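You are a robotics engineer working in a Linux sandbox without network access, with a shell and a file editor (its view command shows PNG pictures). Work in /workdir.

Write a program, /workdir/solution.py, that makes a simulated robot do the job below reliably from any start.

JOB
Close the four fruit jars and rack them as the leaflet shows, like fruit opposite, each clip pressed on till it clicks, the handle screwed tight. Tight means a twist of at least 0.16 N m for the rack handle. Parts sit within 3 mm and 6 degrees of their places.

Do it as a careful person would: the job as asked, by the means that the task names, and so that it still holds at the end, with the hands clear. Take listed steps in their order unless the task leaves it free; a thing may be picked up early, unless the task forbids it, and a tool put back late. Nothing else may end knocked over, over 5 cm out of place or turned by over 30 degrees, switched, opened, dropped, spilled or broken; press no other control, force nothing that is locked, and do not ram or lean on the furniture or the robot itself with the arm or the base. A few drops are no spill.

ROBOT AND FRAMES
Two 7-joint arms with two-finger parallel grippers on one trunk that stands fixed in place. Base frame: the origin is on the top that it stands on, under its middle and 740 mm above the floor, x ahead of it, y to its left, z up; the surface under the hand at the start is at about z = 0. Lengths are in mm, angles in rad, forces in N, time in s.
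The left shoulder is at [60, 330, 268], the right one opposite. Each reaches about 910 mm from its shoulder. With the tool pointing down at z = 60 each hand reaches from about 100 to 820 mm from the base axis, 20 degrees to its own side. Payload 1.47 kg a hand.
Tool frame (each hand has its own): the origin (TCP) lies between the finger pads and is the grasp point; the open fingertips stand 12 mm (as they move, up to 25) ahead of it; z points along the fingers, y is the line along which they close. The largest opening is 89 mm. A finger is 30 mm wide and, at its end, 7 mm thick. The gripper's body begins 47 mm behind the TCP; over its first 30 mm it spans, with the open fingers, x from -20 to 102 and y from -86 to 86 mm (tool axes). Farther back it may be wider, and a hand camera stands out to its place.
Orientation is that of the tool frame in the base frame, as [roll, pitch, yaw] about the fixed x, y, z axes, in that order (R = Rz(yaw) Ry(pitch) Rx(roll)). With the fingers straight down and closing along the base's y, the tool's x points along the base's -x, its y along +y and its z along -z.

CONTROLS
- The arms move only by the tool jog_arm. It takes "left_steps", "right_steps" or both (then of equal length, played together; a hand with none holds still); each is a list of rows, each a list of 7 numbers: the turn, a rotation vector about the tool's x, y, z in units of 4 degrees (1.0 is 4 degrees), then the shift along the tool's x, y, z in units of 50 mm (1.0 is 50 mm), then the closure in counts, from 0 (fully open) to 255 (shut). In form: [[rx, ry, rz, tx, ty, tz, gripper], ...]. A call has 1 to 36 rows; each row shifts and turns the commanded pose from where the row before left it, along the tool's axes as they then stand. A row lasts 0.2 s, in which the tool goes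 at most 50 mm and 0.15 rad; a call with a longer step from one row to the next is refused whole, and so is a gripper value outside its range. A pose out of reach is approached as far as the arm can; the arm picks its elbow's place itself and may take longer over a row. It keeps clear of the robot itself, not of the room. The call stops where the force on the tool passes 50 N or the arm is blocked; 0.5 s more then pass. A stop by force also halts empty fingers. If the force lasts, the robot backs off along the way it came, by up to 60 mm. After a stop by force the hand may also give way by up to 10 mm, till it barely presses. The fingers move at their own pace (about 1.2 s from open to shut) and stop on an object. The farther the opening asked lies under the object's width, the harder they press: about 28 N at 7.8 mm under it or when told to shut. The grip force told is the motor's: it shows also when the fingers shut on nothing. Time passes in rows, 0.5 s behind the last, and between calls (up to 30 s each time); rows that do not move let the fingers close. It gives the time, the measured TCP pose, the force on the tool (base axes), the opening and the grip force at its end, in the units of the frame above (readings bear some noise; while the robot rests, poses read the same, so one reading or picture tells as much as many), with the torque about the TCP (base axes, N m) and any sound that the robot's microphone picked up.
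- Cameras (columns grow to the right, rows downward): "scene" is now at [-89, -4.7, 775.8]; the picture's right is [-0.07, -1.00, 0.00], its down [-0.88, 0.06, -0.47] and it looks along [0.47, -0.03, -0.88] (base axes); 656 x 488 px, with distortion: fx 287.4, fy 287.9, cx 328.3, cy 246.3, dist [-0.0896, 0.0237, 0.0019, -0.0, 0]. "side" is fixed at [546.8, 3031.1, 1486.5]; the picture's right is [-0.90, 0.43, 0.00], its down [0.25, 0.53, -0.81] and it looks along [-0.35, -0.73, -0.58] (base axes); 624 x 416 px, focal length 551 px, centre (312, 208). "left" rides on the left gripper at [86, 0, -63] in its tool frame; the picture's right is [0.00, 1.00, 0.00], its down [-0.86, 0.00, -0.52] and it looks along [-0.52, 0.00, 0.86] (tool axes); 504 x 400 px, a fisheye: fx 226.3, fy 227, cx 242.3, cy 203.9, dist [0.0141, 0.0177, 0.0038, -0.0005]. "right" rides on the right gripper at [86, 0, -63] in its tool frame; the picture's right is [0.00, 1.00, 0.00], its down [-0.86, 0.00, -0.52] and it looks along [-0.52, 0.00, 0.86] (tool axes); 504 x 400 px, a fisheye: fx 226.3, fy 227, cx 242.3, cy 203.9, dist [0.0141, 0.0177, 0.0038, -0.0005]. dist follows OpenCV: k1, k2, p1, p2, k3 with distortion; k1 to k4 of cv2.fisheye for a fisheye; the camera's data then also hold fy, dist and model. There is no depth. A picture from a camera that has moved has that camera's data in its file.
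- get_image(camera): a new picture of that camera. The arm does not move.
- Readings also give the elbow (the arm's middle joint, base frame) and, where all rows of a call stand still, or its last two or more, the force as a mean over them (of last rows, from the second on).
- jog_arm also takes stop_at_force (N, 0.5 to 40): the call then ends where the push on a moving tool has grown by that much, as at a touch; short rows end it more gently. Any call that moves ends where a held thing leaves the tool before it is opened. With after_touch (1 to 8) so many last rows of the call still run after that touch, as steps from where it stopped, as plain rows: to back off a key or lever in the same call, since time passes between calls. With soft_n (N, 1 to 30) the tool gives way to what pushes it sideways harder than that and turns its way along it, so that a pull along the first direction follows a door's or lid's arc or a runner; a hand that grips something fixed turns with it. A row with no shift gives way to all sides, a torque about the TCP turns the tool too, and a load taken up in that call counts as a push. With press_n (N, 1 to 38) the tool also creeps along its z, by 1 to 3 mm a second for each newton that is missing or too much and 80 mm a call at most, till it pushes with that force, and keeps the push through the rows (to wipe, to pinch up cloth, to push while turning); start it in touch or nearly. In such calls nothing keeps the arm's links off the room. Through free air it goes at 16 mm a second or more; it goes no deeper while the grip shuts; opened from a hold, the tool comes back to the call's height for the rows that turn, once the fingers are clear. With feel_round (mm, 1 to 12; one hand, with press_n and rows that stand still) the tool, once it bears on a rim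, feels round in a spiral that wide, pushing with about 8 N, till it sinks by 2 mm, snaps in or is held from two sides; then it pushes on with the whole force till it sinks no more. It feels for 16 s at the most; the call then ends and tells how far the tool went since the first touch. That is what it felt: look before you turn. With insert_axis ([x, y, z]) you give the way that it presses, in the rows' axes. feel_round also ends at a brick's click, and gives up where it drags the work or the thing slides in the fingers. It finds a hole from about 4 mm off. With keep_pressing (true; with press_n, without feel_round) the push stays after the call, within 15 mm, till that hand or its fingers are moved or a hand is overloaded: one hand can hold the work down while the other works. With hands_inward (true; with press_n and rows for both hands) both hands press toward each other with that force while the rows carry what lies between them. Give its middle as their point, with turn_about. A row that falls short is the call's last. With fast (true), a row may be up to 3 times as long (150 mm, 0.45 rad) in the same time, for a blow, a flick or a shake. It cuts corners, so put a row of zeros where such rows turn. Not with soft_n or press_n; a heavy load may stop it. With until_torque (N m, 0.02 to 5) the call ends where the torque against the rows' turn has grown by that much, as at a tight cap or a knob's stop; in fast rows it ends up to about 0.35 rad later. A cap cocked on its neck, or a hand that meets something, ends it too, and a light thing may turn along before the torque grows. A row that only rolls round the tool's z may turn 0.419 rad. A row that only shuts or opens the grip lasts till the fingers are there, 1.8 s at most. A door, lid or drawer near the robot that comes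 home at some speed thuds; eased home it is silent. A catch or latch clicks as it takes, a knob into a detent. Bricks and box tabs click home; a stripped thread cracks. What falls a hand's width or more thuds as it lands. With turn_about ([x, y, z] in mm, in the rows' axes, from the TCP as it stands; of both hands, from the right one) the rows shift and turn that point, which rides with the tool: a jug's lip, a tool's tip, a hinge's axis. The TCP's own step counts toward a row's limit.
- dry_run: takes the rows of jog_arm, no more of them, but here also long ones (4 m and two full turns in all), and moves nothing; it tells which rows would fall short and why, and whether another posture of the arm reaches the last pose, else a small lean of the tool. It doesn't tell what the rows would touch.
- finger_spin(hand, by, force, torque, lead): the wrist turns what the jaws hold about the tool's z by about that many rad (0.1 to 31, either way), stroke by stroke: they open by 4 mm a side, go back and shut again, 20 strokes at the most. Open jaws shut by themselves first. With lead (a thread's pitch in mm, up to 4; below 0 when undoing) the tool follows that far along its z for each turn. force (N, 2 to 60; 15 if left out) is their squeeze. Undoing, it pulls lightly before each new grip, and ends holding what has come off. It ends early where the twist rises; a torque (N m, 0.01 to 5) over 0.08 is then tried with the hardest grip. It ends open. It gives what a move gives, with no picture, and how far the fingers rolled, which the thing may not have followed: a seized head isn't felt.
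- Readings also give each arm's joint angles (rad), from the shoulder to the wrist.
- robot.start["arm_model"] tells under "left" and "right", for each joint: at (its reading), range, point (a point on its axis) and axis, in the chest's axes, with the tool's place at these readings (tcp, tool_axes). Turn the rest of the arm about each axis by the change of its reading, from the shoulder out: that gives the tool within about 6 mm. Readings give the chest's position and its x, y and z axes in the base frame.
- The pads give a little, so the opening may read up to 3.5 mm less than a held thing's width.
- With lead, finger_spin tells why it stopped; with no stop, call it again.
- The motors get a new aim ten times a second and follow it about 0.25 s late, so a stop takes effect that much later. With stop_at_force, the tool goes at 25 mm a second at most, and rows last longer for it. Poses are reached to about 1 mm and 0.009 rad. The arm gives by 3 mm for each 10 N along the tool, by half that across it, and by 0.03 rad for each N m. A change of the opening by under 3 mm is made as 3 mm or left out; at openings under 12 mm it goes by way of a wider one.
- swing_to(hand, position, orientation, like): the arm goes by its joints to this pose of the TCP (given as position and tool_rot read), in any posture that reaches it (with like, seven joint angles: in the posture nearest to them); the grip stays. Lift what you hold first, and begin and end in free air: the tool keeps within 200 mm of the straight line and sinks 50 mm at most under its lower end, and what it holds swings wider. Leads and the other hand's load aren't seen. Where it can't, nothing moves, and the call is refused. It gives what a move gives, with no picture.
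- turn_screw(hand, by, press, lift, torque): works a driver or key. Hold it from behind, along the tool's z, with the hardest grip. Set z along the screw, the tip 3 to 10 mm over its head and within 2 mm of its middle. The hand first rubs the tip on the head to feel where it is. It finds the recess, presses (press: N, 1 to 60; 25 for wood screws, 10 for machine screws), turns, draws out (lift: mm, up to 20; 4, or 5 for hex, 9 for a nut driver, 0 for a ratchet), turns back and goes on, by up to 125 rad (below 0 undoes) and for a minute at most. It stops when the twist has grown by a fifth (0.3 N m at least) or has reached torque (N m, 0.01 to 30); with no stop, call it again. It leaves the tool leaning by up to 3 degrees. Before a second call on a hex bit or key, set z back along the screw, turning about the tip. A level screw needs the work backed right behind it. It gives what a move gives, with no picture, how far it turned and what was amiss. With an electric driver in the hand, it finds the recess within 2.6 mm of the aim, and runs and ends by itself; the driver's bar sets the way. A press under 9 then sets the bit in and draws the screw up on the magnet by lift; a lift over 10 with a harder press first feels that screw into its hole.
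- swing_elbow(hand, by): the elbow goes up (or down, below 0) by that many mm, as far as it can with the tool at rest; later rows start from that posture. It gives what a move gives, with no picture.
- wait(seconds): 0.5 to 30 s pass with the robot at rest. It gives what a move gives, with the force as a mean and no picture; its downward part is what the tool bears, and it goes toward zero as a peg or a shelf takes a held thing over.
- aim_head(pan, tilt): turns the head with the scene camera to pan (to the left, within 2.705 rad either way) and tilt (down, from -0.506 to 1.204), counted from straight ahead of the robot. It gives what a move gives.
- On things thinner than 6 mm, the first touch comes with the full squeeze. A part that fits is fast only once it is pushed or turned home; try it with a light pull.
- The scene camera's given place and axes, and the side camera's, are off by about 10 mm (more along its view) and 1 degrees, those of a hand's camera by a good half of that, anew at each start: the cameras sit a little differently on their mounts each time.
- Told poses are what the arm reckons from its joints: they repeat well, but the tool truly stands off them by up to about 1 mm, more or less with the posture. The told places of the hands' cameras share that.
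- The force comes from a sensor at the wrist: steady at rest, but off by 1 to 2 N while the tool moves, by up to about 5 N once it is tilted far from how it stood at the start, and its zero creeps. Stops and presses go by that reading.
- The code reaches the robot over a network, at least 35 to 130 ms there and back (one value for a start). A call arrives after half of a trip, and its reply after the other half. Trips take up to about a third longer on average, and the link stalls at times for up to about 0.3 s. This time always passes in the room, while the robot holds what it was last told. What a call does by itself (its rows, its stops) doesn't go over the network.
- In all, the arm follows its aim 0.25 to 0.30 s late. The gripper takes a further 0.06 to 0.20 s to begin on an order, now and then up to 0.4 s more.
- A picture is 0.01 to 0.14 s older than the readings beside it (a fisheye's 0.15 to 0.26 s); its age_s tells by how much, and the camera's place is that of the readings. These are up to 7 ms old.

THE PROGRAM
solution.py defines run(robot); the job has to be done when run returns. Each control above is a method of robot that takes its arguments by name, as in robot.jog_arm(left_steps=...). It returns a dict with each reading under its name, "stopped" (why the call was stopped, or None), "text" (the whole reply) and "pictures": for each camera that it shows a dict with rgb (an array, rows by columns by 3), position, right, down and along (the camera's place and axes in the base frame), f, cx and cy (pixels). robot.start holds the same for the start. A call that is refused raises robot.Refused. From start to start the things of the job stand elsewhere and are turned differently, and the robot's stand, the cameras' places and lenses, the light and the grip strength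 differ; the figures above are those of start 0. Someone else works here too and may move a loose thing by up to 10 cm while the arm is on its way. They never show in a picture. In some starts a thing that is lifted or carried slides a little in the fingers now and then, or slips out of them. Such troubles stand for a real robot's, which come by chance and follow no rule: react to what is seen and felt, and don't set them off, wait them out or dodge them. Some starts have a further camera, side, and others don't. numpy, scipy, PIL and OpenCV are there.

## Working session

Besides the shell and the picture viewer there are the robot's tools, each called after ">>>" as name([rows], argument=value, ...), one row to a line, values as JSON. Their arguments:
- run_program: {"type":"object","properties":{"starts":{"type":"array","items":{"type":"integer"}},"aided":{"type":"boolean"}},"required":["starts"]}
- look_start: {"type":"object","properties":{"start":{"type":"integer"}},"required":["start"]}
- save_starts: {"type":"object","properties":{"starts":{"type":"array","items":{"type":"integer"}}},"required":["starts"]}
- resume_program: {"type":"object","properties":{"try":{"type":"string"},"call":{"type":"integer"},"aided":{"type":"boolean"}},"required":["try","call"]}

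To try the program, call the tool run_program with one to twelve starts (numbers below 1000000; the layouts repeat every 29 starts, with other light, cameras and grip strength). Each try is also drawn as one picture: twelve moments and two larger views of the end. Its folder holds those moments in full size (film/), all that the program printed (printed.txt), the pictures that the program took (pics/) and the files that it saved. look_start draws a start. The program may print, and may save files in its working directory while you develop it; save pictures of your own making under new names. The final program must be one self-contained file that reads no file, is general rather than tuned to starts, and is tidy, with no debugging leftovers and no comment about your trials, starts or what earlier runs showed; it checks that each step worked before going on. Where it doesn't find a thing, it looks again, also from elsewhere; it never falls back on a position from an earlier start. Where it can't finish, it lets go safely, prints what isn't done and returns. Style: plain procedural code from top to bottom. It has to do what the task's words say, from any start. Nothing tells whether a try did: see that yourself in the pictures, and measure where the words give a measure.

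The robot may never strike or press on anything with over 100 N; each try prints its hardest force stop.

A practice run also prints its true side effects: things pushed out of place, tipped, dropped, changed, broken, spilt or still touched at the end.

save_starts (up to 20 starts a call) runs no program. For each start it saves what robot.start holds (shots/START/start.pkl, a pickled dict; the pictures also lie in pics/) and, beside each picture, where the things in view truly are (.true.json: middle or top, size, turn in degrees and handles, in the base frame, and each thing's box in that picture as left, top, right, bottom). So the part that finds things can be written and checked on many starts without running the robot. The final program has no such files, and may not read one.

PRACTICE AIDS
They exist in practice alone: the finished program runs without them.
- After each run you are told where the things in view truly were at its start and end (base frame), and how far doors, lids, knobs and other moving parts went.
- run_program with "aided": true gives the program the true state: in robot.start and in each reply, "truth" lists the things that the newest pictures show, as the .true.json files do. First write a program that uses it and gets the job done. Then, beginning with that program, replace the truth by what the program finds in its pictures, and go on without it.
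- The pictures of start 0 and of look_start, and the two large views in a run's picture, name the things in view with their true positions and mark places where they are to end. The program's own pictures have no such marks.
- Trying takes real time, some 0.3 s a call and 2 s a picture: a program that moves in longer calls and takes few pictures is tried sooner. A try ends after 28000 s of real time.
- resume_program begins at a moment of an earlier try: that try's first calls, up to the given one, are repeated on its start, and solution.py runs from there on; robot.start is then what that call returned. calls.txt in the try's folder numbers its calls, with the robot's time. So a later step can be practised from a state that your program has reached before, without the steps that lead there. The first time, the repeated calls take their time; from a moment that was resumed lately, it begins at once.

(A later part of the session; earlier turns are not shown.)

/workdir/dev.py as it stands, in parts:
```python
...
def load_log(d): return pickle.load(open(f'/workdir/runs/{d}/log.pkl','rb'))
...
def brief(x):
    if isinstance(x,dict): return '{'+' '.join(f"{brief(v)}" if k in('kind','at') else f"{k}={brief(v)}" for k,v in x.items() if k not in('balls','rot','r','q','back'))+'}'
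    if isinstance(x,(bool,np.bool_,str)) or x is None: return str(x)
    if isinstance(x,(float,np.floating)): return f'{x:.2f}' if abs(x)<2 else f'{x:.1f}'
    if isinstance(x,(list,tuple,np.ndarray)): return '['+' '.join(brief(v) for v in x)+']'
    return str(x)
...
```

>>> run_program(starts=[164,165,166,167,168,178,181,183,184,187,216,189], aided=true)

```text
start 164: the program ran to its end; ended at 1380 s after 899 calls; force stops 0; side effects: none; picture: runs/048_start164/film.png
truly, at the start (base frame, mm): preserving rack middle [347.0, -234.0, 15.0], turned -86.0 degrees; cherry jar middle [444.0, -8.0, 35.0], turned -105.0 degrees; rubber ring middle [259.0, -430.0, 18.0], turned -90.0 degrees; glass lid middle [440.0, 176.0, 7.0], turned 180.0 degrees; yellow plum jar middle [169.0, -118.0, 35.0], turned -172.0 degrees; rubber ring middle [259.0, -520.0, 18.0], turned -90.0 degrees; glass lid middle [311.0, 153.0, 7.0], turned 94.0 degrees; cherry jar middle [143.0, 37.0, 35.0], turned 102.0 degrees; rubber ring middle [349.0, -430.0, 18.0], turned -90.0 degrees; glass lid middle [255.0, -78.0, 7.0], turned 83.0 degrees; yellow plum jar middle [320.0, 7.0, 35.0], turned -68.0 degrees; rubber ring middle [349.0, -520.0, 18.0], turned -90.0 degrees; glass lid middle [213.0, 129.0, 7.0], turned -176.0 degrees; spring clip middle [512.0, -534.0, 8.0], turned 1.0 degrees; spring clip middle [52.0, -441.0, 8.0], turned 58.0 degrees; spring clip middle [614.0, -532.0, 8.0], turned 129.0 degrees
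truly, at the end (base frame, mm): preserving rack middle [347.0, -234.0, 15.0], turned -86.0 degrees; cherry jar middle [307.0, -282.0, 43.0], turned -132.0 degrees; rubber ring middle [388.0, -186.0, 70.0], turned -37.0 degrees; glass lid middle [387.0, -187.0, 78.0], turned 153.0 degrees; yellow plum jar middle [395.0, -276.0, 43.0], turned 143.0 degrees; rubber ring middle [308.0, -282.0, 70.0], turned -17.0 degrees; glass lid middle [301.0, -194.0, 78.0], turned 147.0 degrees; cherry jar middle [388.0, -186.0, 43.0], turned 35.0 degrees; rubber ring middle [301.0, -194.0, 70.0], turned -36.0 degrees; glass lid middle [394.0, -276.0, 78.0], turned 58.0 degrees; yellow plum jar middle [301.0, -194.0, 43.0], turned -15.0 degrees; rubber ring middle [395.0, -277.0, 70.0], turned -54.0 degrees; glass lid middle [308.0, -282.0, 78.0], turned 156.0 degrees; spring clip middle [395.0, -276.0, 79.0], turned 95.0 degrees; spring clip middle [388.0, -186.0, 79.0], turned 94.0 degrees; spring clip middle [307.0, -282.0, 79.0], turned 94.0 degrees

start 165: the program ran to its end; ended at 1415 s after 923 calls; force stops 0; side effects: none; picture: runs/048_start165/film.png
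truly, at the start (base frame, mm): preserving rack middle [387.0, -211.0, 15.0], turned -88.0 degrees; cherry jar middle [202.0, -142.0, 35.0], turned 120.0 degrees; rubber ring middle [309.0, -380.0, 18.0], turned -90.0 degrees; glass lid middle [317.0, 112.0, 7.0], turned -42.0 degrees; yellow plum jar middle [359.0, -22.0, 35.0], turned 45.0 degrees; rubber ring middle [309.0, -470.0, 18.0], turned -90.0 degrees; glass lid middle [476.0, 219.0, 7.0], turned 70.0 degrees; cherry jar middle [193.0, -229.0, 35.0], turned 8.0 degrees; rubber ring middle [399.0, -380.0, 18.0], turned -90.0 degrees; glass lid middle [454.0, -37.0, 7.0], turned -163.0 degrees; yellow plum jar middle [225.0, 27.0, 35.0], turned -103.0 degrees; rubber ring middle [399.0, -470.0, 18.0], turned -90.0 degrees; glass lid middle [497.0, 55.0, 7.0], turned -87.0 degrees; spring clip middle [589.0, -526.0, 8.0], turned -36.0 degrees; spring clip middle [210.0, -550.0, 8.0], turned -56.0 degrees; spring clip middle [489.0, -386.0, 8.0], turned -132.0 degrees
truly, at the end (base frame, mm): preserving rack middle [387.0, -211.0, 15.0], turned -88.0 degrees; cherry jar middle [430.0, -166.0, 43.0], turned 72.0 degrees; rubber ring middle [431.0, -166.0, 70.0], turned -58.0 degrees; glass lid middle [341.0, -168.0, 78.0], turned -71.0 degrees; yellow plum jar middle [432.0, -255.0, 43.0], turned 56.0 degrees; rubber ring middle [344.0, -255.0, 70.0], turned -20.0 degrees; glass lid middle [430.0, -166.0, 78.0], turned 40.0 degrees; cherry jar middle [344.0, -256.0, 43.0], turned 0.0 degrees; rubber ring middle [342.0, -168.0, 70.0], turned -58.0 degrees; glass lid middle [432.0, -255.0, 78.0], turned 168.0 degrees; yellow plum jar middle [341.0, -168.0, 43.0], turned 149.0 degrees; rubber ring middle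 [432.0, -255.0, 70.0], turned -55.0 degrees; glass lid middle [344.0, -256.0, 78.0], turned -117.0 degrees; spring clip middle [341.0, -168.0, 79.0], turned 91.0 degrees; spring clip middle [344.0, -256.0, 79.0], turned 92.0 degrees; spring clip middle [430.0, -166.0, 79.0], turned 91.0 degrees
Starting a step over: the lid isn't between the fingers.

start 166: the program ran to its end; ended at 1301 s after 869 calls; force stops 0; side effects: none; picture: runs/048_start166/film.png
truly, at the start (base frame, mm): preserving rack middle [313.0, -314.0, 15.0], turned 177.0 degrees; cherry jar middle [136.0, -195.0, 35.0], turned 73.0 degrees; rubber ring middle [257.0, -487.0, 18.0], turned -95.0 degrees; glass lid middle [249.0, 133.0, 7.0], turned -59.0 degrees; yellow plum jar middle [353.0, -141.0, 35.0], turned -99.0 degrees; rubber ring middle [249.0, -576.0, 18.0], turned -95.0 degrees; glass lid middle [392.0, 74.0, 7.0], turned -100.0 degrees; cherry jar middle [216.0, 20.0, 35.0], turned 171.0 degrees; rubber ring middle [347.0, -495.0, 18.0], turned -95.0 degrees; glass lid middle [472.0, -163.0, 7.0], turned 51.0 degrees; yellow plum jar middle [380.0, -49.0, 35.0], turned -179.0 degrees; rubber ring middle [339.0, -584.0, 18.0], turned -95.0 degrees; glass lid middle [465.0, -46.0, 7.0], turned -75.0 degrees; spring clip middle [474.0, -358.0, 8.0], turned -63.0 degrees; spring clip middle [494.0, -678.0, 8.0], turned -129.0 degrees; spring clip middle [160.0, -553.0, 8.0], turned -63.0 degrees
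truly, at the end (base frame, mm): preserving rack middle [313.0, -314.0, 15.0], turned 177.0 degrees; cherry jar middle [266.0, -354.0, 43.0], turned 60.0 degrees; rubber ring middle [359.0, -273.0, 70.0], turned -49.0 degrees; glass lid middle [358.0, -273.0, 78.0], turned -111.0 degrees; yellow plum jar middle [354.0, -361.0, 43.0], turned -93.0 degrees; rubber ring middle [267.0, -354.0, 70.0], turned -44.0 degrees; glass lid middle [270.0, -267.0, 78.0], turned -111.0 degrees; cherry jar middle [359.0, -272.0, 43.0], turned 58.0 degrees; rubber ring middle [270.0, -267.0, 70.0], turned -44.0 degrees; glass lid middle [354.0, -361.0, 78.0], turned 39.0 degrees; yellow plum jar middle [272.0, -267.0, 43.0], turned 169.0 degrees; rubber ring middle [353.0, -361.0, 70.0], turned -45.0 degrees; glass lid middle [266.0, -354.0, 78.0], turned 73.0 degrees; spring clip middle [359.0, -272.0, 79.0], turned 87.0 degrees; spring clip middle [354.0, -361.0, 79.0], turned 87.0 degrees; spring clip middle [266.0, -354.0, 79.0], turned 87.0 degrees
Starting a step over: the handle isn't where it was.

start 167: the program ran to its end; ended at 2461 s after 1883 calls; force stops 0; side effects: none; picture: runs/048_start167/film.png
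truly, at the start (base frame, mm): preserving rack middle [418.0, -64.0, 15.0], turned 6.0 degrees; cherry jar middle [194.0, 347.0, 35.0], turned -77.0 degrees; rubber ring middle [218.0, -268.0, 18.0], turned -77.0 degrees; glass lid middle [287.0, 265.0, 7.0], turned 31.0 degrees; yellow plum jar middle [129.0, 144.0, 35.0], turned -143.0 degrees; rubber ring middle [239.0, -355.0, 18.0], turned -77.0 degrees; glass lid middle [486.0, 320.0, 7.0], turned 174.0 degrees; cherry jar middle [295.0, 105.0, 35.0], turned -99.0 degrees; rubber ring middle [305.0, -247.0, 18.0], turned -77.0 degrees; glass lid middle [384.0, 126.0, 7.0], turned 112.0 degrees; yellow plum jar middle [210.0, 12.0, 35.0], turned 12.0 degrees; rubber ring middle [326.0, -334.0, 18.0], turned -77.0 degrees; glass lid middle [485.0, 110.0, 7.0], turned 174.0 degrees; spring clip middle [260.0, -111.0, 8.0], turned 4.0 degrees; spring clip middle [463.0, -464.0, 8.0], turned 90.0 degrees; spring clip middle [356.0, -495.0, 8.0], turned 108.0 degrees
truly, at the end (base frame, mm): preserving rack middle [418.0, -64.0, 15.0], turned 6.0 degrees; cherry jar middle [458.0, -15.0, 43.0], turned -1.0 degrees; rubber ring middle [370.0, -26.0, 70.0], turned -58.0 degrees; glass lid middle [370.0, -26.0, 78.0], turned 25.0 degrees; yellow plum jar middle [370.0, -26.0, 43.0], turned 138.0 degrees; rubber ring middle [466.0, -103.0, 70.0], turned -35.0 degrees; glass lid middle [458.0, -15.0, 78.0], turned 130.0 degrees; cherry jar middle [380.0, -113.0, 43.0], turned 157.0 degrees; rubber ring middle [458.0, -15.0, 70.0], turned -58.0 degrees; glass lid middle [467.0, -103.0, 78.0], turned 22.0 degrees; yellow plum jar middle [466.0, -103.0, 43.0], turned 32.0 degrees; rubber ring middle [380.0, -113.0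, 70.0], turned -62.0 degrees; glass lid middle [379.0, -113.0, 78.0], turned -168.0 degrees; spring clip middle [458.0, -15.0, 79.0], turned -83.0 degrees; spring clip middle [380.0, -113.0, 79.0], turned 97.0 degrees; spring clip middle [466.0, -103.0, 79.0], turned 96.0 degrees
Starting a step over: the lid has slipped out of the fingers.
Starting a step over: the lid won't go down into its place.
Starting a step over: the clip doesn't click.
Starting a step over: the rack has to be cleared first.
Starting a step over: the lid is upside down.
Starting a step over: the handle has missed the stud.

start 168: the program ran to its end; ended at 1751 s after 1162 calls; force stops 0; side effects: none; picture: runs/048_start168/film.png
truly, at the start (base frame, mm): preserving rack middle [392.0, -293.0, 15.0], turned -86.0 degrees; cherry jar middle [297.0, -105.0, 35.0], turned 152.0 degrees; rubber ring middle [238.0, -524.0, 18.0], turned -63.0 degrees; glass lid middle [143.0, -70.0, 7.0], turned -133.0 degrees; yellow plum jar middle [216.0, -267.0, 35.0], turned -64.0 degrees; rubber ring middle [278.0, -605.0, 18.0], turned -63.0 degrees; glass lid middle [495.0, 89.0, 7.0], turned -86.0 degrees; cherry jar middle [407.0, -44.0, 35.0], turned -108.0 degrees; rubber ring middle [319.0, -484.0, 18.0], turned -63.0 degrees; glass lid middle [416.0, -127.0, 7.0], turned -85.0 degrees; yellow plum jar middle [248.0, 170.0, 35.0], turned -121.0 degrees; rubber ring middle [359.0, -565.0, 18.0], turned -63.0 degrees; glass lid middle [311.0, 47.0, 7.0], turned -49.0 degrees; spring clip middle [485.0, -472.0, 8.0], turned -86.0 degrees; spring clip middle [478.0, -567.0, 8.0], turned -117.0 degrees; spring clip middle [494.0, -662.0, 8.0], turned 6.0 degrees
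truly, at the end (base frame, mm): preserving rack middle [393.0, -292.0, 15.0], turned -86.0 degrees; cherry jar middle [353.0, -340.0, 43.0], turned 147.0 degrees; rubber ring middle [347.0, -252.0, 70.0], turned -27.0 degrees; glass lid middle [352.0, -340.0, 78.0], turned -59.0 degrees; yellow plum jar middle [441.0, -334.0, 43.0], turned -9.0 degrees; rubber ring middle [440.0, -334.0, 70.0], turned -6.0 degrees; glass lid middle [347.0, -252.0, 78.0], turned -91.0 degrees; cherry jar middle [434.0, -245.0, 43.0], turned -154.0 degrees; rubber ring middle [434.0, -245.0, 70.0], turned -26.0 degrees; glass lid middle [440.0, -334.0, 78.0], turned -31.0 degrees; yellow plum jar middle [347.0, -252.0, 43.0], turned -9.0 degrees; rubber ring middle [352.0, -340.0, 70.0], turned 71.0 degrees; glass lid middle [434.0, -245.0, 78.0], turned -55.0 degrees; spring clip middle [434.0, -245.0, 79.0], turned 94.0 degrees; spring clip middle [347.0, -252.0, 79.0], turned -86.0 degrees; spring clip middle [441.0, -334.0, 79.0], turned 94.0 degrees
Starting a step over: the plum has slipped out of the fingers.
Starting a step over: the plum isn't where it was.
Starting a step over: the ring has slipped out of the fingers.
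Starting a step over: the lid isn't between the fingers.
Starting a step over: the clip has slipped out of the fingers.

start 178: the program ran to its end; ended at 1094 s after 733 calls; force stops 0; side effects: none; picture: runs/048_start178/film.png
truly, at the start (base frame, mm): preserving rack middle [354.0, -206.0, 15.0], turned -85.0 degrees; cherry jar middle [167.0, 21.0, 35.0], turned 145.0 degrees; rubber ring middle [238.0, -382.0, 18.0], turned -92.0 degrees; glass lid middle [388.0, 66.0, 7.0], turned -10.0 degrees; yellow plum jar middle [292.0, -24.0, 35.0], turned -78.0 degrees; rubber ring middle [235.0, -472.0, 18.0], turned -92.0 degrees; glass lid middle [278.0, 198.0, 7.0], turned 47.0 degrees; cherry jar middle [151.0, -209.0, 35.0], turned 90.0 degrees; rubber ring middle [328.0, -385.0, 18.0], turned -92.0 degrees; glass lid middle [443.0, -27.0, 7.0], turned -89.0 degrees; yellow plum jar middle [138.0, 237.0, 35.0], turned 42.0 degrees; rubber ring middle [325.0, -475.0, 18.0], turned -92.0 degrees; glass lid middle [371.0, 177.0, 7.0], turned -92.0 degrees; spring clip middle [174.0, -284.0, 8.0], turned 175.0 degrees; spring clip middle [448.0, -405.0, 21.0], turned 11.0 degrees; spring clip middle [459.0, -471.0, 8.0], turned -99.0 degrees
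truly, at the end (base frame, mm): preserving rack middle [354.0, -206.0, 15.0], turned -85.0 degrees; cherry jar middle [395.0, -159.0, 43.0], turned 60.0 degrees; rubber ring middle [395.0, -159.0, 70.0], turned -83.0 degrees; glass lid middle [315.0, -254.0, 78.0], turned -37.0 degrees; yellow plum jar middle [403.0, -247.0, 43.0], turned -124.0 degrees; rubber ring middle [314.0, -254.0, 70.0], turned -18.0 degrees; glass lid middle [395.0, -159.0, 78.0], turned 2.0 degrees; cherry jar middle [314.0, -254.0, 43.0], turned 105.0 degrees; rubber ring middle [306.0, -167.0, 70.0], turned -57.0 degrees; glass lid middle [403.0, -247.0, 78.0], turned -134.0 degrees; yellow plum jar middle [306.0, -167.0, 43.0], turned 157.0 degrees; rubber ring middle [404.0, -246.0, 70.0], turned -59.0 degrees; glass lid middle [305.0, -167.0, 78.0], turned -137.0 degrees; spring clip middle [306.0, -167.0, 79.0], turned 95.0 degrees; spring clip middle [395.0, -159.0, 79.0], turned -86.0 degrees; spring clip middle [314.0, -254.0, 79.0], turned 95.0 degrees
Starting a step over: the arm would fall short.
Starting a step over: the arm would fall short.
Starting a step over: the arm would fall short.
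Starting a step over: the arm would fall short.
Starting a step over: the arm would fall short.
Starting a step over: the arm would fall short.
Starting a step over: the arm would fall short.
Starting a step over: the arm would fall short.
Starting a step over: the arm would fall short.
Starting a step over: the arm would fall short.
Starting a step over: the arm would fall short.
Starting a step over: the arm would fall short.
Starting a step over: no hand can take the handle.
Starting a step over: the arm would fall short.
Not done: the handle not screwed tight.

start 181: the program ran to its end; ended at 2770 s after 1723 calls; force stops 0; side effects: none; picture: runs/048_start181/film.png
truly, at the start (base frame, mm): preserving rack middle [185.0, -46.0, 15.0], turned 10.0 degrees; cherry jar middle [184.0, 233.0, 35.0], turned -120.0 degrees; rubber ring middle [259.0, -230.0, 18.0], turned -90.0 degrees; glass lid middle [314.0, 138.0, 7.0], turned 176.0 degrees; yellow plum jar middle [311.0, 248.0, 35.0], turned 44.0 degrees; rubber ring middle [259.0, -320.0, 18.0], turned -90.0 degrees; glass lid middle [519.0, 203.0, 7.0], turned -178.0 degrees; cherry jar middle [351.0, 14.0, 35.0], turned 171.0 degrees; rubber ring middle [349.0, -230.0, 18.0], turned -90.0 degrees; glass lid middle [417.0, 106.0, 7.0], turned -165.0 degrees; yellow plum jar middle [216.0, 355.0, 35.0], turned -14.0 degrees; rubber ring middle [349.0, -320.0, 18.0], turned -90.0 degrees; glass lid middle [407.0, 209.0, 7.0], turned -112.0 degrees; spring clip middle [302.0, -434.0, 8.0], turned -150.0 degrees; spring clip middle [564.0, -362.0, 8.0], turned -90.0 degrees; spring clip middle [414.0, -448.0, 8.0], turned 55.0 degrees
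truly, at the end (base frame, mm): preserving rack middle [185.0, -46.0, 15.0], turned 10.0 degrees; cherry jar middle [221.0, 4.0, 43.0], turned -100.0 degrees; rubber ring middle [135.0, -9.0, 70.0], turned -111.0 degrees; glass lid middle [134.0, -9.0, 78.0], turned 76.0 degrees; yellow plum jar middle [236.0, -83.0, 43.0], turned -18.0 degrees; rubber ring middle [148.0, -98.0, 70.0], turned -105.0 degrees; glass lid middle [236.0, -83.0, 78.0], turned 122.0 degrees; cherry jar middle [149.0, -98.0, 43.0], turned -169.0 degrees; rubber ring middle [220.0, 3.0, 70.0], turned -89.0 degrees; glass lid middle [148.0, -98.0, 78.0], turned 95.0 degrees; yellow plum jar middle [134.0, -9.0, 43.0], turned 45.0 degrees; rubber ring middle [236.0, -83.0, 70.0], turned -47.0 degrees; glass lid middle [220.0, 3.0, 78.0], turned -111.0 degrees; spring clip middle [149.0, -98.0, 79.0], turned -80.0 degrees; spring clip middle [134.0, -9.0, 79.0], turned 100.0 degrees; spring clip middle [255.0, -16.0, 29.0], turned -138.0 degrees
Starting a step over: the plum has slipped out of the fingers.
Starting a step over: the ring isn't between the fingers.
Starting a step over: no hand can take the lid.
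Starting a step over: no hand can take the lid.
Starting a step over: the clip has moved.
Starting a step over: the clip has slipped out of the fingers.
Starting a step over: the clip has slipped out of the fingers.
Starting a step over: no hand can take the clip.
Starting a step over: no hand can take the clip.
Starting a step over: the clip doesn't let the fingers down.
Starting a step over: the clip doesn't let the fingers down.
Starting a step over: the clip doesn't let the fingers down.
Starting a step over: the clip isn't between the fingers.
Starting a step over: the clip isn't between the fingers.
Starting a step over: the clip isn't between the fingers.
Starting a step over: no hand can take the clip.
Starting a step over: no hand can take the clip.
Starting a step over: no hand can take the clip.
Starting a step over: no hand can take the clip.
Starting a step over: the clip isn't between the fingers.
Starting a step over: the clip isn't between the fingers.
Starting a step over: no hand can take the clip.
Starting a step over: no hand can take the clip.
Starting a step over: the clip isn't between the fingers.
Starting a step over: no hand can take the clip.
Starting a step over: the clip isn't between the fingers.
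Not done: 1 of the clips not in place.
Not done: the handle not screwed tight.

start 183: the program ran to its end; ended at 1284 s after 881 calls; force stops 0; side effects: none; picture: runs/048_start183/film.png
truly, at the start (base frame, mm): preserving rack middle [365.0, -202.0, 15.0], turned -98.0 degrees; cherry jar middle [157.0, -164.0, 35.0], turned 143.0 degrees; rubber ring middle [259.0, -380.0, 18.0], turned -90.0 degrees; glass lid middle [254.0, 156.0, 7.0], turned -15.0 degrees; yellow plum jar middle [200.0, -49.0, 35.0], turned 11.0 degrees; rubber ring middle [259.0, -470.0, 18.0], turned -90.0 degrees; glass lid middle [291.0, 8.0, 7.0], turned 176.0 degrees; cherry jar middle [142.0, 63.0, 35.0], turned -114.0 degrees; rubber ring middle [349.0, -380.0, 18.0], turned -90.0 degrees; glass lid middle [433.0, -20.0, 7.0], turned -82.0 degrees; yellow plum jar middle [398.0, 171.0, 35.0], turned -117.0 degrees; rubber ring middle [349.0, -470.0, 18.0], turned -90.0 degrees; glass lid middle [371.0, 83.0, 7.0], turned -93.0 degrees; spring clip middle [447.0, -373.0, 21.0], turned 7.0 degrees; spring clip middle [247.0, -604.0, 8.0], turned 19.0 degrees; spring clip middle [532.0, -461.0, 8.0], turned -101.0 degrees
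truly, at the end (base frame, mm): preserving rack middle [365.0, -202.0, 15.0], turned -98.0 degrees; cherry jar middle [316.0, -239.0, 43.0], turned 165.0 degrees; rubber ring middle [330.0, -152.0, 70.0], turned -66.0 degrees; glass lid middle [417.0, -165.0, 78.0], turned -57.0 degrees; yellow plum jar middle [402.0, -254.0, 43.0], turned -46.0 degrees; rubber ring middle [401.0, -254.0, 70.0], turned -52.0 degrees; glass lid middle [315.0, -239.0, 78.0], turned 118.0 degrees; cherry jar middle [417.0, -165.0, 43.0], turned 148.0 degrees; rubber ring middle [417.0, -166.0, 70.0], turned -46.0 degrees; glass lid middle [401.0, -254.0, 78.0], turned -119.0 degrees; yellow plum jar middle [330.0, -153.0, 43.0], turned -55.0 degrees; rubber ring middle [315.0, -239.0, 70.0], turned -48.0 degrees; glass lid middle [328.0, -152.0, 78.0], turned -111.0 degrees; spring clip middle [417.0, -165.0, 79.0], turned 82.0 degrees; spring clip middle [402.0, -254.0, 79.0], turned 81.0 degrees; spring clip middle [330.0, -153.0, 79.0], turned 82.0 degrees
Starting a step over: the clip doesn't let the fingers down.

start 184: the program ran to its end; ended at 1263 s after 868 calls; force stops 0; side effects: none; picture: runs/048_start184/film.png
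truly, at the start (base frame, mm): preserving rack middle [389.0, -290.0, 15.0], turned -90.0 degrees; cherry jar middle [216.0, -314.0, 35.0], turned 105.0 degrees; rubber ring middle [309.0, -480.0, 18.0], turned -90.0 degrees; glass lid middle [355.0, 93.0, 7.0], turned 94.0 degrees; yellow plum jar middle [403.0, -117.0, 35.0], turned -88.0 degrees; rubber ring middle [309.0, -570.0, 18.0], turned -90.0 degrees; glass lid middle [465.0, 99.0, 7.0], turned -139.0 degrees; cherry jar middle [314.0, -115.0, 35.0], turned 152.0 degrees; rubber ring middle [399.0, -480.0, 18.0], turned -90.0 degrees; glass lid middle [483.0, -104.0, 7.0], turned 95.0 degrees; yellow plum jar middle [393.0, -22.0, 35.0], turned -172.0 degrees; rubber ring middle [399.0, -570.0, 18.0], turned -90.0 degrees; glass lid middle [164.0, -200.0, 7.0], turned -1.0 degrees; spring clip middle [589.0, -583.0, 8.0], turned -29.0 degrees; spring clip middle [189.0, -418.0, 8.0], turned -49.0 degrees; spring clip middle [511.0, -287.0, 8.0], turned -90.0 degrees
truly, at the end (base frame, mm): preserving rack middle [389.0, -290.0, 15.0], turned -90.0 degrees; cherry jar middle [346.0, -334.0, 43.0], turned 135.0 degrees; rubber ring middle [345.0, -247.0, 70.0], turned -61.0 degrees; glass lid middle [344.0, -248.0, 78.0], turned 43.0 degrees; yellow plum jar middle [434.0, -335.0, 43.0], turned 23.0 degrees; rubber ring middle [434.0, -335.0, 70.0], turned -43.0 degrees; glass lid middle [433.0, -247.0, 78.0], turned -172.0 degrees; cherry jar middle [434.0, -247.0, 43.0], turned 145.0 degrees; rubber ring middle [433.0, -246.0, 70.0], turned -61.0 degrees; glass lid middle [345.0, -335.0, 78.0], turned 68.0 degrees; yellow plum jar middle [345.0, -247.0, 43.0], turned 97.0 degrees; rubber ring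 middle [346.0, -335.0, 70.0], turned -58.0 degrees; glass lid middle [434.0, -336.0, 78.0], turned 9.0 degrees; spring clip middle [169.0, -298.0, 21.0], turned -146.0 degrees; spring clip middle [345.0, -247.0, 79.0], turned 90.0 degrees; spring clip middle [434.0, -247.0, 79.0], turned 90.0 degrees
Starting a step over: the clip has slipped out of the fingers.
Starting a step over: the arm would fall short.
Starting a step over: the arm would fall short.
Starting a step over: no hand can take the clip.
Starting a step over: the arm would fall short.
Starting a step over: no hand can take the clip.
Starting a step over: the arm would fall short.
Starting a step over: no hand can take the clip.
Starting a step over: the arm would fall short.
Starting a step over: no hand can take the clip.
Starting a step over: the arm would fall short.
Starting a step over: no hand can take the clip.
Starting a step over: the arm would fall short.
Starting a step over: no hand can take the clip.
Not done: 1 of the clips not in place.
Not done: the handle not screwed tight.

start 187: the program ran to its end; ended at 1328 s after 918 calls; force stops 0; side effects: none; picture: runs/048_start187/film.png
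truly, at the start (base frame, mm): preserving rack middle [355.0, -59.0, 15.0], turned -87.0 degrees; cherry jar middle [156.0, 63.0, 35.0], turned -114.0 degrees; rubber ring middle [259.0, -230.0, 18.0], turned -90.0 degrees; glass lid middle [268.0, 252.0, 7.0], turned -33.0 degrees; yellow plum jar middle [171.0, -69.0, 35.0], turned -115.0 degrees; rubber ring middle [259.0, -320.0, 18.0], turned -90.0 degrees; glass lid middle [152.0, 220.0, 7.0], turned -81.0 degrees; cherry jar middle [259.0, 144.0, 35.0], turned 70.0 degrees; rubber ring middle [349.0, -230.0, 18.0], turned -90.0 degrees; glass lid middle [373.0, 132.0, 7.0], turned -102.0 degrees; yellow plum jar middle [355.0, 227.0, 35.0], turned -88.0 degrees; rubber ring middle [349.0, -320.0, 18.0], turned -90.0 degrees; glass lid middle [439.0, 224.0, 7.0], turned -104.0 degrees; spring clip middle [445.0, -195.0, 21.0], turned 0.0 degrees; spring clip middle [331.0, -435.0, 8.0], turned -143.0 degrees; spring clip middle [471.0, -288.0, 8.0], turned -1.0 degrees
truly, at the end (base frame, mm): preserving rack middle [355.0, -59.0, 15.0], turned -87.0 degrees; cherry jar middle [314.0, -106.0, 43.0], turned 139.0 degrees; rubber ring middle [308.0, -16.0, 70.0], turned -60.0 degrees; glass lid middle [396.0, -12.0, 78.0], turned -22.0 degrees; yellow plum jar middle [401.0, -101.0, 43.0], turned -78.0 degrees; rubber ring middle [401.0, -102.0, 70.0], turned -77.0 degrees; glass lid middle [314.0, -107.0, 78.0], turned -130.0 degrees; cherry jar middle [396.0, -12.0, 43.0], turned 42.0 degrees; rubber ring middle [396.0, -12.0, 70.0], turned -59.0 degrees; glass lid middle [401.0, -102.0, 78.0], turned -110.0 degrees; yellow plum jar middle [308.0, -16.0, 43.0], turned -75.0 degrees; rubber ring middle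 [315.0, -106.0, 70.0], turned -58.0 degrees; glass lid middle [307.0, -17.0, 78.0], turned -155.0 degrees; spring clip middle [396.0, -12.0, 79.0], turned 93.0 degrees; spring clip middle [401.0, -101.0, 79.0], turned -87.0 degrees; spring clip middle [308.0, -16.0, 79.0], turned 93.0 degrees

start 216: the program ran to its end; ended at 1695 s after 1187 calls; force stops 0; side effects: none; picture: runs/048_start216/film.png
truly, at the start (base frame, mm): preserving rack middle [355.0, -59.0, 15.0], turned -87.0 degrees; cherry jar middle [156.0, 63.0, 35.0], turned -114.0 degrees; rubber ring middle [259.0, -230.0, 18.0], turned -90.0 degrees; glass lid middle [268.0, 252.0, 7.0], turned -33.0 degrees; yellow plum jar middle [171.0, -69.0, 35.0], turned -115.0 degrees; rubber ring middle [259.0, -320.0, 18.0], turned -90.0 degrees; glass lid middle [152.0, 220.0, 7.0], turned -81.0 degrees; cherry jar middle [259.0, 144.0, 35.0], turned 70.0 degrees; rubber ring middle [349.0, -230.0, 18.0], turned -90.0 degrees; glass lid middle [373.0, 132.0, 7.0], turned -102.0 degrees; yellow plum jar middle [355.0, 227.0, 35.0], turned -88.0 degrees; rubber ring middle [349.0, -320.0, 18.0], turned -90.0 degrees; glass lid middle [439.0, 224.0, 7.0], turned -104.0 degrees; spring clip middle [445.0, -195.0, 21.0], turned 0.0 degrees; spring clip middle [331.0, -435.0, 8.0], turned -143.0 degrees; spring clip middle [471.0, -288.0, 8.0], turned -1.0 degrees
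truly, at the end (base frame, mm): preserving rack middle [355.0, -59.0, 15.0], turned -87.0 degrees; cherry jar middle [314.0, -105.0, 43.0], turned 141.0 degrees; rubber ring middle [397.0, -14.0, 70.0], turned -55.0 degrees; glass lid middle [395.0, -13.0, 78.0], turned -59.0 degrees; yellow plum jar middle [402.0, -101.0, 43.0], turned -63.0 degrees; rubber ring middle [314.0, -105.0, 70.0], turned -73.0 degrees; glass lid middle [314.0, -104.0, 78.0], turned -129.0 degrees; cherry jar middle [396.0, -14.0, 43.0], turned 45.0 degrees; rubber ring middle [309.0, -18.0, 70.0], turned -31.0 degrees; glass lid middle [401.0, -101.0, 78.0], turned 131.0 degrees; yellow plum jar middle [309.0, -18.0, 43.0], turned -74.0 degrees; rubber ring middle [402.0, -101.0, 70.0], turned -77.0 degrees; glass lid middle [309.0, -18.0, 78.0], turned -142.0 degrees; spring clip middle [396.0, -14.0, 79.0], turned 92.0 degrees; spring clip middle [402.0, -101.0, 79.0], turned -87.0 degrees; spring clip middle [309.0, -18.0, 79.0], turned 94.0 degrees
Starting a step over: the ring doesn't sit right.
Starting a step over: the lid has slipped out of the fingers.
Starting a step over: the lid is upside down.
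Starting a step over: the handle isn't where it was.

start 189: the program ran to its end; ended at 4856 s after 4721 calls; force stops 0; side effects: none; picture: runs/048_start189/film.png
truly, at the start (base frame, mm): preserving rack middle [341.0, -201.0, 15.0], turned -86.0 degrees; cherry jar middle [298.0, -44.0, 35.0], turned -76.0 degrees; rubber ring middle [216.0, -385.0, 18.0], turned -83.0 degrees; glass lid middle [306.0, 165.0, 7.0], turned 61.0 degrees; yellow plum jar middle [402.0, 165.0, 35.0], turned 144.0 degrees; rubber ring middle [227.0, -474.0, 18.0], turned -83.0 degrees; glass lid middle [207.0, 219.0, 7.0], turned 96.0 degrees; cherry jar middle [186.0, 58.0, 35.0], turned -64.0 degrees; rubber ring middle [305.0, -374.0, 18.0], turned -83.0 degrees; glass lid middle [425.0, -20.0, 7.0], turned -55.0 degrees; yellow plum jar middle [135.0, -229.0, 35.0], turned 147.0 degrees; rubber ring middle [316.0, -463.0, 18.0], turned -83.0 degrees; glass lid middle [289.0, 56.0, 7.0], turned -160.0 degrees; spring clip middle [541.0, -449.0, 8.0], turned -93.0 degrees; spring clip middle [391.0, -602.0, 8.0], turned -14.0 degrees; spring clip middle [496.0, -556.0, 8.0], turned -53.0 degrees
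truly, at the end (base frame, mm): preserving rack middle [341.0, -201.0, 15.0], turned -86.0 degrees; cherry jar middle [299.0, -248.0, 43.0], turned -48.0 degrees; rubber ring middle [293.0, -159.0, 70.0], turned -63.0 degrees; glass lid middle [293.0, -159.0, 78.0], turned 75.0 degrees; yellow plum jar middle [294.0, -159.0, 43.0], turned 177.0 degrees; rubber ring middle [387.0, -242.0, 70.0], turned -32.0 degrees; glass lid middle [384.0, -154.0, 78.0], turned 69.0 degrees; cherry jar middle [384.0, -154.0, 43.0], turned -111.0 degrees; rubber ring middle [384.0, -154.0, 70.0], turned -46.0 degrees; glass lid middle [386.0, -242.0, 78.0], turned -46.0 degrees; yellow plum jar middle [387.0, -242.0, 43.0], turned 177.0 degrees; rubber ring middle [299.0, -248.0, 70.0], turned -55.0 degrees; glass lid middle [347.0, -200.0, 26.0], turned -165.0 degrees; spring clip middle [294.0, -159.0, 79.0], turned 93.0 degrees; spring clip middle [387.0, -242.0, 79.0], turned 93.0 degrees; spring clip middle [299.0, -248.0, 79.0], turned 93.0 degrees
Starting a step over: the clip isn't between the fingers.
Starting a step over: the handle won't go down into its place.
Starting a step over: the handle won't go down into its place.
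Starting a step over: the handle won't go down into its place.
Starting a step over: the handle won't go down into its place.
Starting a step over: the handle won't go down into its place.
Starting a step over: the handle won't go down into its place.
Starting a step over: the handle won't go down into its place.
Starting a step over: the handle won't go down into its place.
Starting a step over: the handle won't go down into its place.
Starting a step over: the handle won't go down into its place.
Starting a step over: the handle won't go down into its place.
Starting a step over: the handle won't go down into its place.
Starting a step over: the handle won't go down into its place.
Starting a step over: the handle won't go down into its place.
Not done: the handle not screwed tight.
```

```bash
cd /workdir
grep -n -E "lid|inspect|press_home|RETRY|== " runs/048_start189/trace.txt | sed -n '14,75p' | cut -c1-170
```

```text
72:517 v55 see_again ({lid [204.8 218.9 0.0] tilt: [0.0 0.0] s0.82} -> {lid [207.1 219.3 0.0] tilt: [0.0 0.0] s0.78}) [0.0s]
73:529 v55 pick ({lid size: 56.8 opening: 76 [0.8 -0.2 23.4]} 57.2) [0.2s]
77:546 v57 lies_on_jar (lid np.True_ [-0.6 0.1 0.0]) [0.0s]
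78:== ck11 546.1 advance [3, 2, 2, 2]
79:546 v57 plan_pick (lid True (right {size: 56.8 opening: 76 cost: 1.44} tilt 0)) [0.5s]
81:552 v58 see_again ({lid [303.1 164.9 0.0] tilt: [0.0 0.0] s0.8} -> {lid [306.6 164.3 0.0] tilt: [0.0 0.0] s0.74}) [0.0s]
82:563 v58 pick ({lid size: 56.8 opening: 76 [0.1 -0.1 23.6]} 57.2) [0.1s]
85:580 v60 lies_on_jar (lid np.True_ [-0.8 1.7 0.0]) [0.0s]
86:== ck12 579.7 advance [3, 3, 2, 2]
87:580 v60 plan_pick (lid True (right {size: 56.8 opening: 76 cost: 1.63} tilt 0)) [0.5s]
88:584 v61 see_again ({lid [286.8 56.2 0.0] tilt: [0.0 0.0] s0.77} -> {lid [290.5 56.6 0.0] tilt: [0.0 0.0] s0.67}) [0.0s]
89:596 v61 pick ({lid size: 56.8 opening: 76 [-0.4 -0.6 23.5]} 57.2) [0.1s]
92:611 v63 lies_on_jar (lid np.True_ [-0.4 1.6 0.0]) [0.0s]
93:== ck13 611.4 advance [3, 3, 3, 2]
94:611 v63 plan_pick (lid True (right {size: 56.8 opening: 76 cost: 1.41} tilt 0)) [0.8s]
95:617 v64 see_again ({lid [423.2 -20.3 0.0] tilt: [0.0 0.0] s0.79} -> {lid [425.5 -20.1 0.0] tilt: [0.0 0.0] s0.71}) [0.0s]
96:629 v64 pick ({lid size: 56.8 opening: 76 [0.0 0.5 23.7]} 56.9) [0.2s]
99:644 v66 lies_on_jar (lid np.True_ [-0.5 0.8 0.0]) [0.0s]
100:== ck14 644.4 advance [3, 3, 3, 3]
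112:   ! 727.7 traced/add_clip/press_home/shift/glide snap 
113:728 v69 press_home (24.1 [384.5 -154.7 113.0]) [0.1s]
114:== ck15 732.1 advance [4, 3, 3, 3]
118:754 RETRY the clip isn't between the fingers
130:   ! 864.0 traced/add_clip/press_home/shift/glide snap 
131:865 v76 press_home (18.1 [294.2 -158.9 113.0]) [0.1s]
132:== ck16 868.5 advance [4, 4, 3, 3]
147:   ! 979.6 traced/add_clip/press_home/shift/glide snap 
148:980 v80 press_home (13.6 [298.6 -248.2 113.0]) [0.1s]
149:== ck17 984.0 advance [4, 4, 4, 3]
167:   ! 1137.5 traced/add_clip/press_home/shift/glide None stopped in row 1 (left hand): the arm was blocked; the commanded pose is now the measured one
168:1140 v84 press_home (2.7 [387.6 -243.9 119.2]) [0.4s]
170:   ! 1161.0 traced/add_clip/press_home/shift/glide snap 
171:1162 v84 press_home (24.1 [389.3 -242.8 113.1]) [0.1s]
172:== ck18 1165.5 advance [4, 4, 4, 4]
208:1498 RETRY the handle won't go down into its place
235:1749 RETRY the handle won't go down into its place
262:2004 RETRY the handle won't go down into its place
289:2258 RETRY the handle won't go down into its place
316:2515 RETRY the handle won't go down into its place
343:2772 RETRY the handle won't go down into its place
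370:3029 RETRY the handle won't go down into its place
397:3283 RETRY the handle won't go down into its place
424:3544 RETRY the handle won't go down into its place
451:3801 RETRY the handle won't go down into its place
478:4056 RETRY the handle won't go down into its place
505:4313 RETRY the handle won't go down into its place
532:4568 RETRY the handle won't go down into its place
559:4826 RETRY the handle won't go down into its place
560:== ck19 4825.8 stand_down [4, 4, 4, 4]
561:== ck20 4825.8 recover [4, 4, 4, 4]
```

```bash
cd /workdir && grep -A22 "ck18" runs/048_start178/trace.txt | cut -c1-150 | head -24; echo; grep -B12 -A14 -m1 "would fall short" runs/048_start184/trace.txt | cut -c1-190
```

```text
== ck18 933.8 advance [4, 4, 4, 4]
934 v77 plan_pick (handle True (right {size: 10 opening: 22 cost: 4.36} tilt 54)) [2.8s]
946 v78 see_again ({handle [169.4 -370.9 13.2] s0.35} -> {handle [169.4 -370.9 13.2] s0.35}) [0.0s]
946 pick TROUBLE the arm would fall short
946 RETRY the arm would fall short
946 v78 plan_pick (handle True (right {size: 10 opening: 22 cost: 6.88} tilt 52)) [3.6s]
957 v79 see_again ({handle [169.4 -370.9 13.2] s0.35} -> {handle [169.4 -370.9 13.2] s0.35}) [0.0s]
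957 pick TROUBLE the arm would fall short
957 RETRY the arm would fall short
957 v79 plan_pick (handle True (right {size: 10 opening: 22 cost: 7.92} tilt 47)) [7.5s]
   ~ 967.7 right [-0.38, -0.03, 0.07, 2.47, 0.08, 1.57, 0.27] [-0.28, -0.03, -0.03, 2.47, 0.08, 1.57, 0.27]
   ~ 971.4 right [-0.65, -0.08, 0.03, 2.53, 0.13, 1.52, -1.55] [-0.55, -0.08, -0.08, 2.53, 0.13, 1.52, -1.54]
   ~ 973.6 right [-0.71, -0.07, 0.0, 2.61, 0.16, 1.41, -2.71] [-0.55, -0.07, -0.16, 2.62, 0.16, 1.41, -2.7]
974 v80 see_again ({handle [169.4 -370.9 13.2] s0.35} -> {handle [169.4 -370.9 13.2] s0.35}) [0.0s]
974 pick TROUBLE the arm would fall short
974 RETRY the arm would fall short
974 v80 plan_pick (handle True (right {size: 10 opening: 22 cost: 10.41} tilt 63)) [7.7s]
985 v81 see_again ({handle [169.4 -370.9 13.2] s0.35} -> {handle [169.4 -370.9 13.2] s0.35}) [0.0s]
985 pick TROUBLE the arm would fall short
985 RETRY the arm would fall short
985 v81 plan_pick (handle True (right {size: 10 opening: 22 cost: 10.45} tilt 63)) [6.8s]
999 v82 see_again ({handle [169.4 -370.9 13.2] s0.35} -> {handle [169.4 -370.9 13.2] s0.35}) [0.0s]
999 pick TROUBLE the arm would fall short

1017 v83 note_clips [] [9.3s]
1017 v83 search_near ([320.1 -78.3 107.9] []) [10.0s]
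   ~ 1035.8 right [-0.68, -0.06, 0.0, 2.36, -0.24, 0.83, 1.58] [-0.81, -0.06, 0.13, 2.36, -0.23, 0.83, 1.57]
   ~ 1040.0 right [-0.24, -0.01, 0.0, 2.35, -0.08, 0.64, 0.34] [-0.39, -0.01, 0.14, 2.35, -0.08, 0.63, 0.34]
1065 v95 note_clips [] [6.7s]
   ~ 1083.1 right [-0.68, -0.06, 0.0, 2.36, -0.24, 0.83, 1.58] [-0.8, -0.05, 0.12, 2.35, -0.23, 0.83, 1.57]
   ~ 1088.2 right [-0.24, -0.01, 0.0, 2.35, -0.08, 0.64, 0.34] [-0.4, -0.01, 0.16, 2.34, -0.08, 0.64, 0.34]
1113 v107 note_clips [{clip [167.3 -297.1 0.0] yaw: 34.01 way: upturned s0.43}] [32.7s]
1184 v116 note_clips [{clip [167.3 -297.1 0.0] yaw: 34.01 way: upturned s0.43}] [24.7s]
1184 v116 plan_pick (clip True (right {size: 64.4 opening: 76 cost: 6.24 yaw: 214.01} tilt 68)) [0.4s]
   ~ 1211.2 left [0.06, -0.01, 0.03, 1.92, -0.1, 1.17, 2.18] [-0.04, -0.02, 0.13, 1.92, -0.1, 1.18, 2.18]
1232 v117 see_again ({clip [167.3 -297.1 0.0] yaw: 34.01 way: upturned s0.43} -> {clip [166.3 -297.0 0.0] yaw: 33.82 way: upturned s0.24}) [0.0s]
1232 pick TROUBLE the arm would fall short
1232 RETRY the arm would fall short
1232 v117 plan_pick (clip True (right {size: 64.4 opening: 76 cost: 11.09 yaw: 213.82} tilt 68)) [0.3s]
1234 v118 see_again ({clip [166.3 -297.0 0.0] yaw: 33.82 way: upturned s0.24} -> {clip [166.6 -296.7 0.0] yaw: 34.01 way: upturned s0.27}) [0.0s]
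1234 pick TROUBLE the arm would fall short
1234 RETRY the arm would fall short
1234 v118 plan_pick (clip True None) [0.1s]
1234 v118 plan_pick (clip False None) [0.1s]
1234 v118 plan_pick (clip False None) [0.1s]
1234 make_room TROUBLE no hand can take the clip
1234 RETRY no hand can take the clip
1234 v118 plan_pick (clip True (right {size: 64.4 opening: 76 cost: 10.98 yaw: 214.01} tilt 68)) [0.4s]
1237 v119 see_again ({clip [166.6 -296.7 0.0] yaw: 34.01 way: upturned s0.27} -> {clip [166.5 -297.1 0.0] yaw: 34.01 way: upturned s0.27}) [0.0s]
1237 pick TROUBLE the arm would fall short
1237 RETRY the arm would fall short
```

```bash
cd /workdir && grep -h "^real" runs/048_*/trace.txt | tr '\n' ' '; echo; sed -n '132,166p' runs/048_start189/trace.txt | cut -c1-150; cat > t86.py <<'EOF'
exec(open('dev.py').read())
L=load_log('048_start189'); prev=None
for c in L['calls']:
    r=c['reading']; t=r.get('time')
    if not t or not 600<t<1200: continue
    T=sorted([(x['centre'],x.get('tilt')) for x in c['truth'] or [] if 'lid' in x['name']])
    key=[[round(v/4) for v in x[0]] for x in T]
    if key!=prev and len(T)==4: print(t,c['tag'][-50:],brief(r.get(c['hand']+'_position')),T); prev=key
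EOF
python t86.py | head -30
```

```text
real 2228 cpu 81 real 2263 cpu 77 real 2094 cpu 89 real 4318 cpu 114 real 2575 cpu 114 real 1614 cpu 140 real 3671 cpu 590 real 2077 cpu 83 real 1779 cpu 159 real 2232 cpu 77 real 10843 cpu 151 real 2735 cpu 96 
== ck16 868.5 advance [4, 4, 3, 3]
868 v76 plan_pick (clip True None) [0.3s]
868 v76 plan_pick (clip False (right {size: 64.4 opening: 78 cost: 2.93} tilt 0)) [0.7s]
876 v77 see_again ({clip [490.9 -561.3 0.0] yaw: 124.08 way: lying s0.51} -> {clip [491.0 -560.5 0.0] yaw: 124.08 way: lying s0.56}) [0.0s]
888 v77 pick ({clip size: 64.4 opening: 78 [16.1 -0.1 12.1]} 64.4) [0.4s]
906 v77 touch_down ([347.1 19.1 8.0] high 0.0) [0.1s]
910 v77 plan_pick (clip True (right {size: 64.4 opening: 78 cost: 2.51} tilt 30)) [0.7s]
916 v78 see_again ({clip [363.7 -3.9 0.0] yaw: -146.14 way: lying} -> {clip [365.0 -4.9 0.0] yaw: -146.33 way: lying s0.58}) [0.0s]
928 v78 pick ({clip size: 64.4 opening: 78 [-12.3 0.4 27.9]} 64.4) [0.5s]
944 v78 touch_down ([360.0 0.0 0.0] high -0.6) [0.1s]
947 v78 plan_pick (clip True (right {size: 14.8 opening: 28 cost: 2.01} tilt 0)) [0.1s]
952 v79 see_again ({clip [360.6 0.3 0.0] yaw: -150.0 way: standing} -> {clip [361.8 0.1 0.0] yaw: -150.67 way: standing s0.42}) [0.1s]
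965 v79 pick ({clip size: 14.8 opening: 28 [0.0 0.0 54.0]} 14.8) [0.3s]
968 v80 see_rack (True {rack [341.2 -201.4 0.0] yaw: 2.85}) [0.3s]
976 v80 touch_down ([298.2 -248.7 59.4] high 0.76) [0.0s]
   ! 979.6 traced/add_clip/press_home/shift/glide snap 
980 v80 press_home (13.6 [298.6 -248.2 113.0]) [0.1s]
== ck17 984.0 advance [4, 4, 4, 3]
984 v80 plan_pick (clip True None) [0.2s]
984 v80 plan_pick (clip False (right {size: 64.4 opening: 78 cost: 3.91} tilt 15)) [0.5s]
990 v81 see_again ({clip [387.6 -609.7 0.0] yaw: 165.72 way: lying s0.54} -> {clip [388.1 -610.5 0.0] yaw: 164.71 way: lying s0.53}) [0.0s]
1002 v81 pick ({clip size: 64.4 opening: 78 [14.9 -0.6 13.0]} 64.4) [0.2s]
   ~ 1004.5 right [-0.14, -0.04, -0.04, 2.43, -0.31, 0.8, -1.11] [-0.28, -0.04, 0.1, 2.43, -0.31, 0.8, -1.12]
1020 v81 touch_down ([296.1 -3.5 8.0] high -0.3) [0.0s]
1024 v81 plan_pick (clip True (left {size: 64.4 opening: 78 cost: 2.88} tilt 30)) [1.4s]
   ~ 1041.6 left [1.25, 0.02, 0.0, 2.04, -0.42, 1.18, -0.59] [1.11, 0.02, 0.15, 2.04, -0.42, 1.18, -0.59]
1043 v82 see_again ({clip [276.1 -23.4 0.0] yaw: -224.17 way: lying} -> {clip [275.9 -24.1 0.0] yaw: -224.89 way: lying s0.5}) [0.0s]
1054 v82 pick ({clip size: 64.4 opening: 78 [-11.8 -0.1 28.3]} 64.4) [0.3s]
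   ~ 1059.0 left [1.51, 0.06, -0.08, 2.15, -0.56, 1.35, 1.58] [1.36, 0.06, 0.08, 2.14, -0.57, 1.36, 1.58]
1071 v82 touch_down ([320.0 60.0 0.0] high 1.86) [0.0s]
1074 v82 plan_pick (clip True (left {size: 14.8 opening: 28 cost: 1.52} tilt 0)) [0.1s]
1082 v83 see_again ({clip [319.8 60.2 0.0] yaw: -30.18 way: standing} -> {clip [320.0 62.4 0.0] yaw: -29.51 way: standing s0.51}) [0.0s]
1095 v83 pick ({clip size: 14.8 opening: 28 [0.0 0.0 54.0]} 14.8) [0.4s]
1100 v84 see_rack (True {rack [341.4 -201.5 0.0] yaw: 2.66}) [0.3s]
1109 v84 touch_down ([386.9 -244.5 59.4] high 7.56) [0.1s]
601.7 traced/add_top/seat_load/touch_down/glide [299.1 -248.7 127.2] [([294.0, -160.0, 78.0], 0), ([299.0, -247.0, 111.0], 0), ([383.0, -155.0, 78.0], 0), ([425.0, -20.0, 7.0], 0)]
602.7 traced/add_top/seat_load/touch_down/settle/glide [298.9 -248.8 116.6] [([294.0, -160.0, 78.0], 0), ([299.0, -247.0, 100.0], 0), ([383.0, -155.0, 78.0], 0), ([425.0, -20.0, 7.0], 0)]
607.8 aced/add_top/seat_load/touch_down/feel/shift/glide [299.1 -247.8 94.3] [([294.0, -160.0, 78.0], 0), ([299.0, -247.0, 78.0], 0), ([383.0, -155.0, 78.0], 0), ([425.0, -20.0, 7.0], 0)]
628.9 traced/add_top/fetch/pick/pick/shift/glide [425.5 -20.2 108.3] [([294.0, -160.0, 78.0], 0), ([299.0, -247.0, 78.0], 0), ([383.0, -155.0, 78.0], 0), ([426.0, -20.0, 92.0], 0)]
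631.0 op/bring_to_rack/carry_to/carry_to/hover_at/travel [424.7 -139.5 155.6] [([294.0, -160.0, 78.0], 0), ([299.0, -247.0, 78.0], 0), ([383.0, -155.0, 78.0], 0), ([425.0, -139.0, 139.0], 0)]
632.2 op/bring_to_rack/carry_to/carry_to/hover_at/travel [387.1 -242.8 180.3] [([294.0, -160.0, 78.0], 0), ([299.0, -247.0, 78.0], 0), ([383.0, -155.0, 78.0], 0), ([387.0, -243.0, 164.0], 0)]
634.7 traced/add_top/seat_load/touch_down/glide [387.8 -244.3 127.8] [([294.0, -160.0, 78.0], 0), ([299.0, -247.0, 78.0], 0), ([383.0, -155.0, 78.0], 0), ([388.0, -244.0, 111.0], 0)]
635.7 traced/add_top/seat_load/touch_down/settle/glide [387.5 -243.6 117.3] [([294.0, -160.0, 78.0], 0), ([299.0, -247.0, 78.0], 0), ([383.0, -155.0, 78.0], 0), ([388.0, -244.0, 100.0], 0)]
640.6 aced/add_top/seat_load/touch_down/feel/shift/glide [386.9 -243.5 94.6] [([294.0, -160.0, 78.0], 0), ([299.0, -247.0, 78.0], 0), ([383.0, -155.0, 78.0], 0), ([387.0, -243.0, 78.0], 0)]
728.5 traced/add_clip/press_home/glide [384.5 -154.7 113.0] [([293.0, -159.0, 78.0], 0), ([341.0, -200.0, 27.0], 5), ([384.0, -154.0, 78.0], 0), ([388.0, -244.0, 78.0], 0)]
864.0 traced/add_clip/press_home/shift/glide [294.7 -158.4 113.1] [([294.0, -158.0, 78.0], 0), ([341.0, -200.0, 27.0], 0), ([384.0, -153.0, 78.0], 0), ([388.0, -244.0, 78.0], 0)]
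864.9 traced/add_clip/press_home/glide [294.2 -158.9 113.0] [([293.0, -158.0, 78.0], 0), ([341.0, -200.0, 27.0], 0), ([384.0, -153.0, 78.0], 0), ([388.0, -244.0, 78.0], 0)]
1161.9 traced/add_clip/press_home/glide [389.3 -242.8 113.1] [([293.0, -159.0, 78.0], 0), ([341.0, -200.0, 27.0], 0), ([384.0, -154.0, 78.0], 0), ([386.0, -243.0, 78.0], 0)]
1163.1 traced/add_clip/let_go/grip [389.2 -242.9 113.1] [([293.0, -159.0, 78.0], 0), ([341.0, -200.0, 27.0], 0), ([384.0, -154.0, 78.0], 0), ([386.0, -242.0, 78.0], 0)]
```

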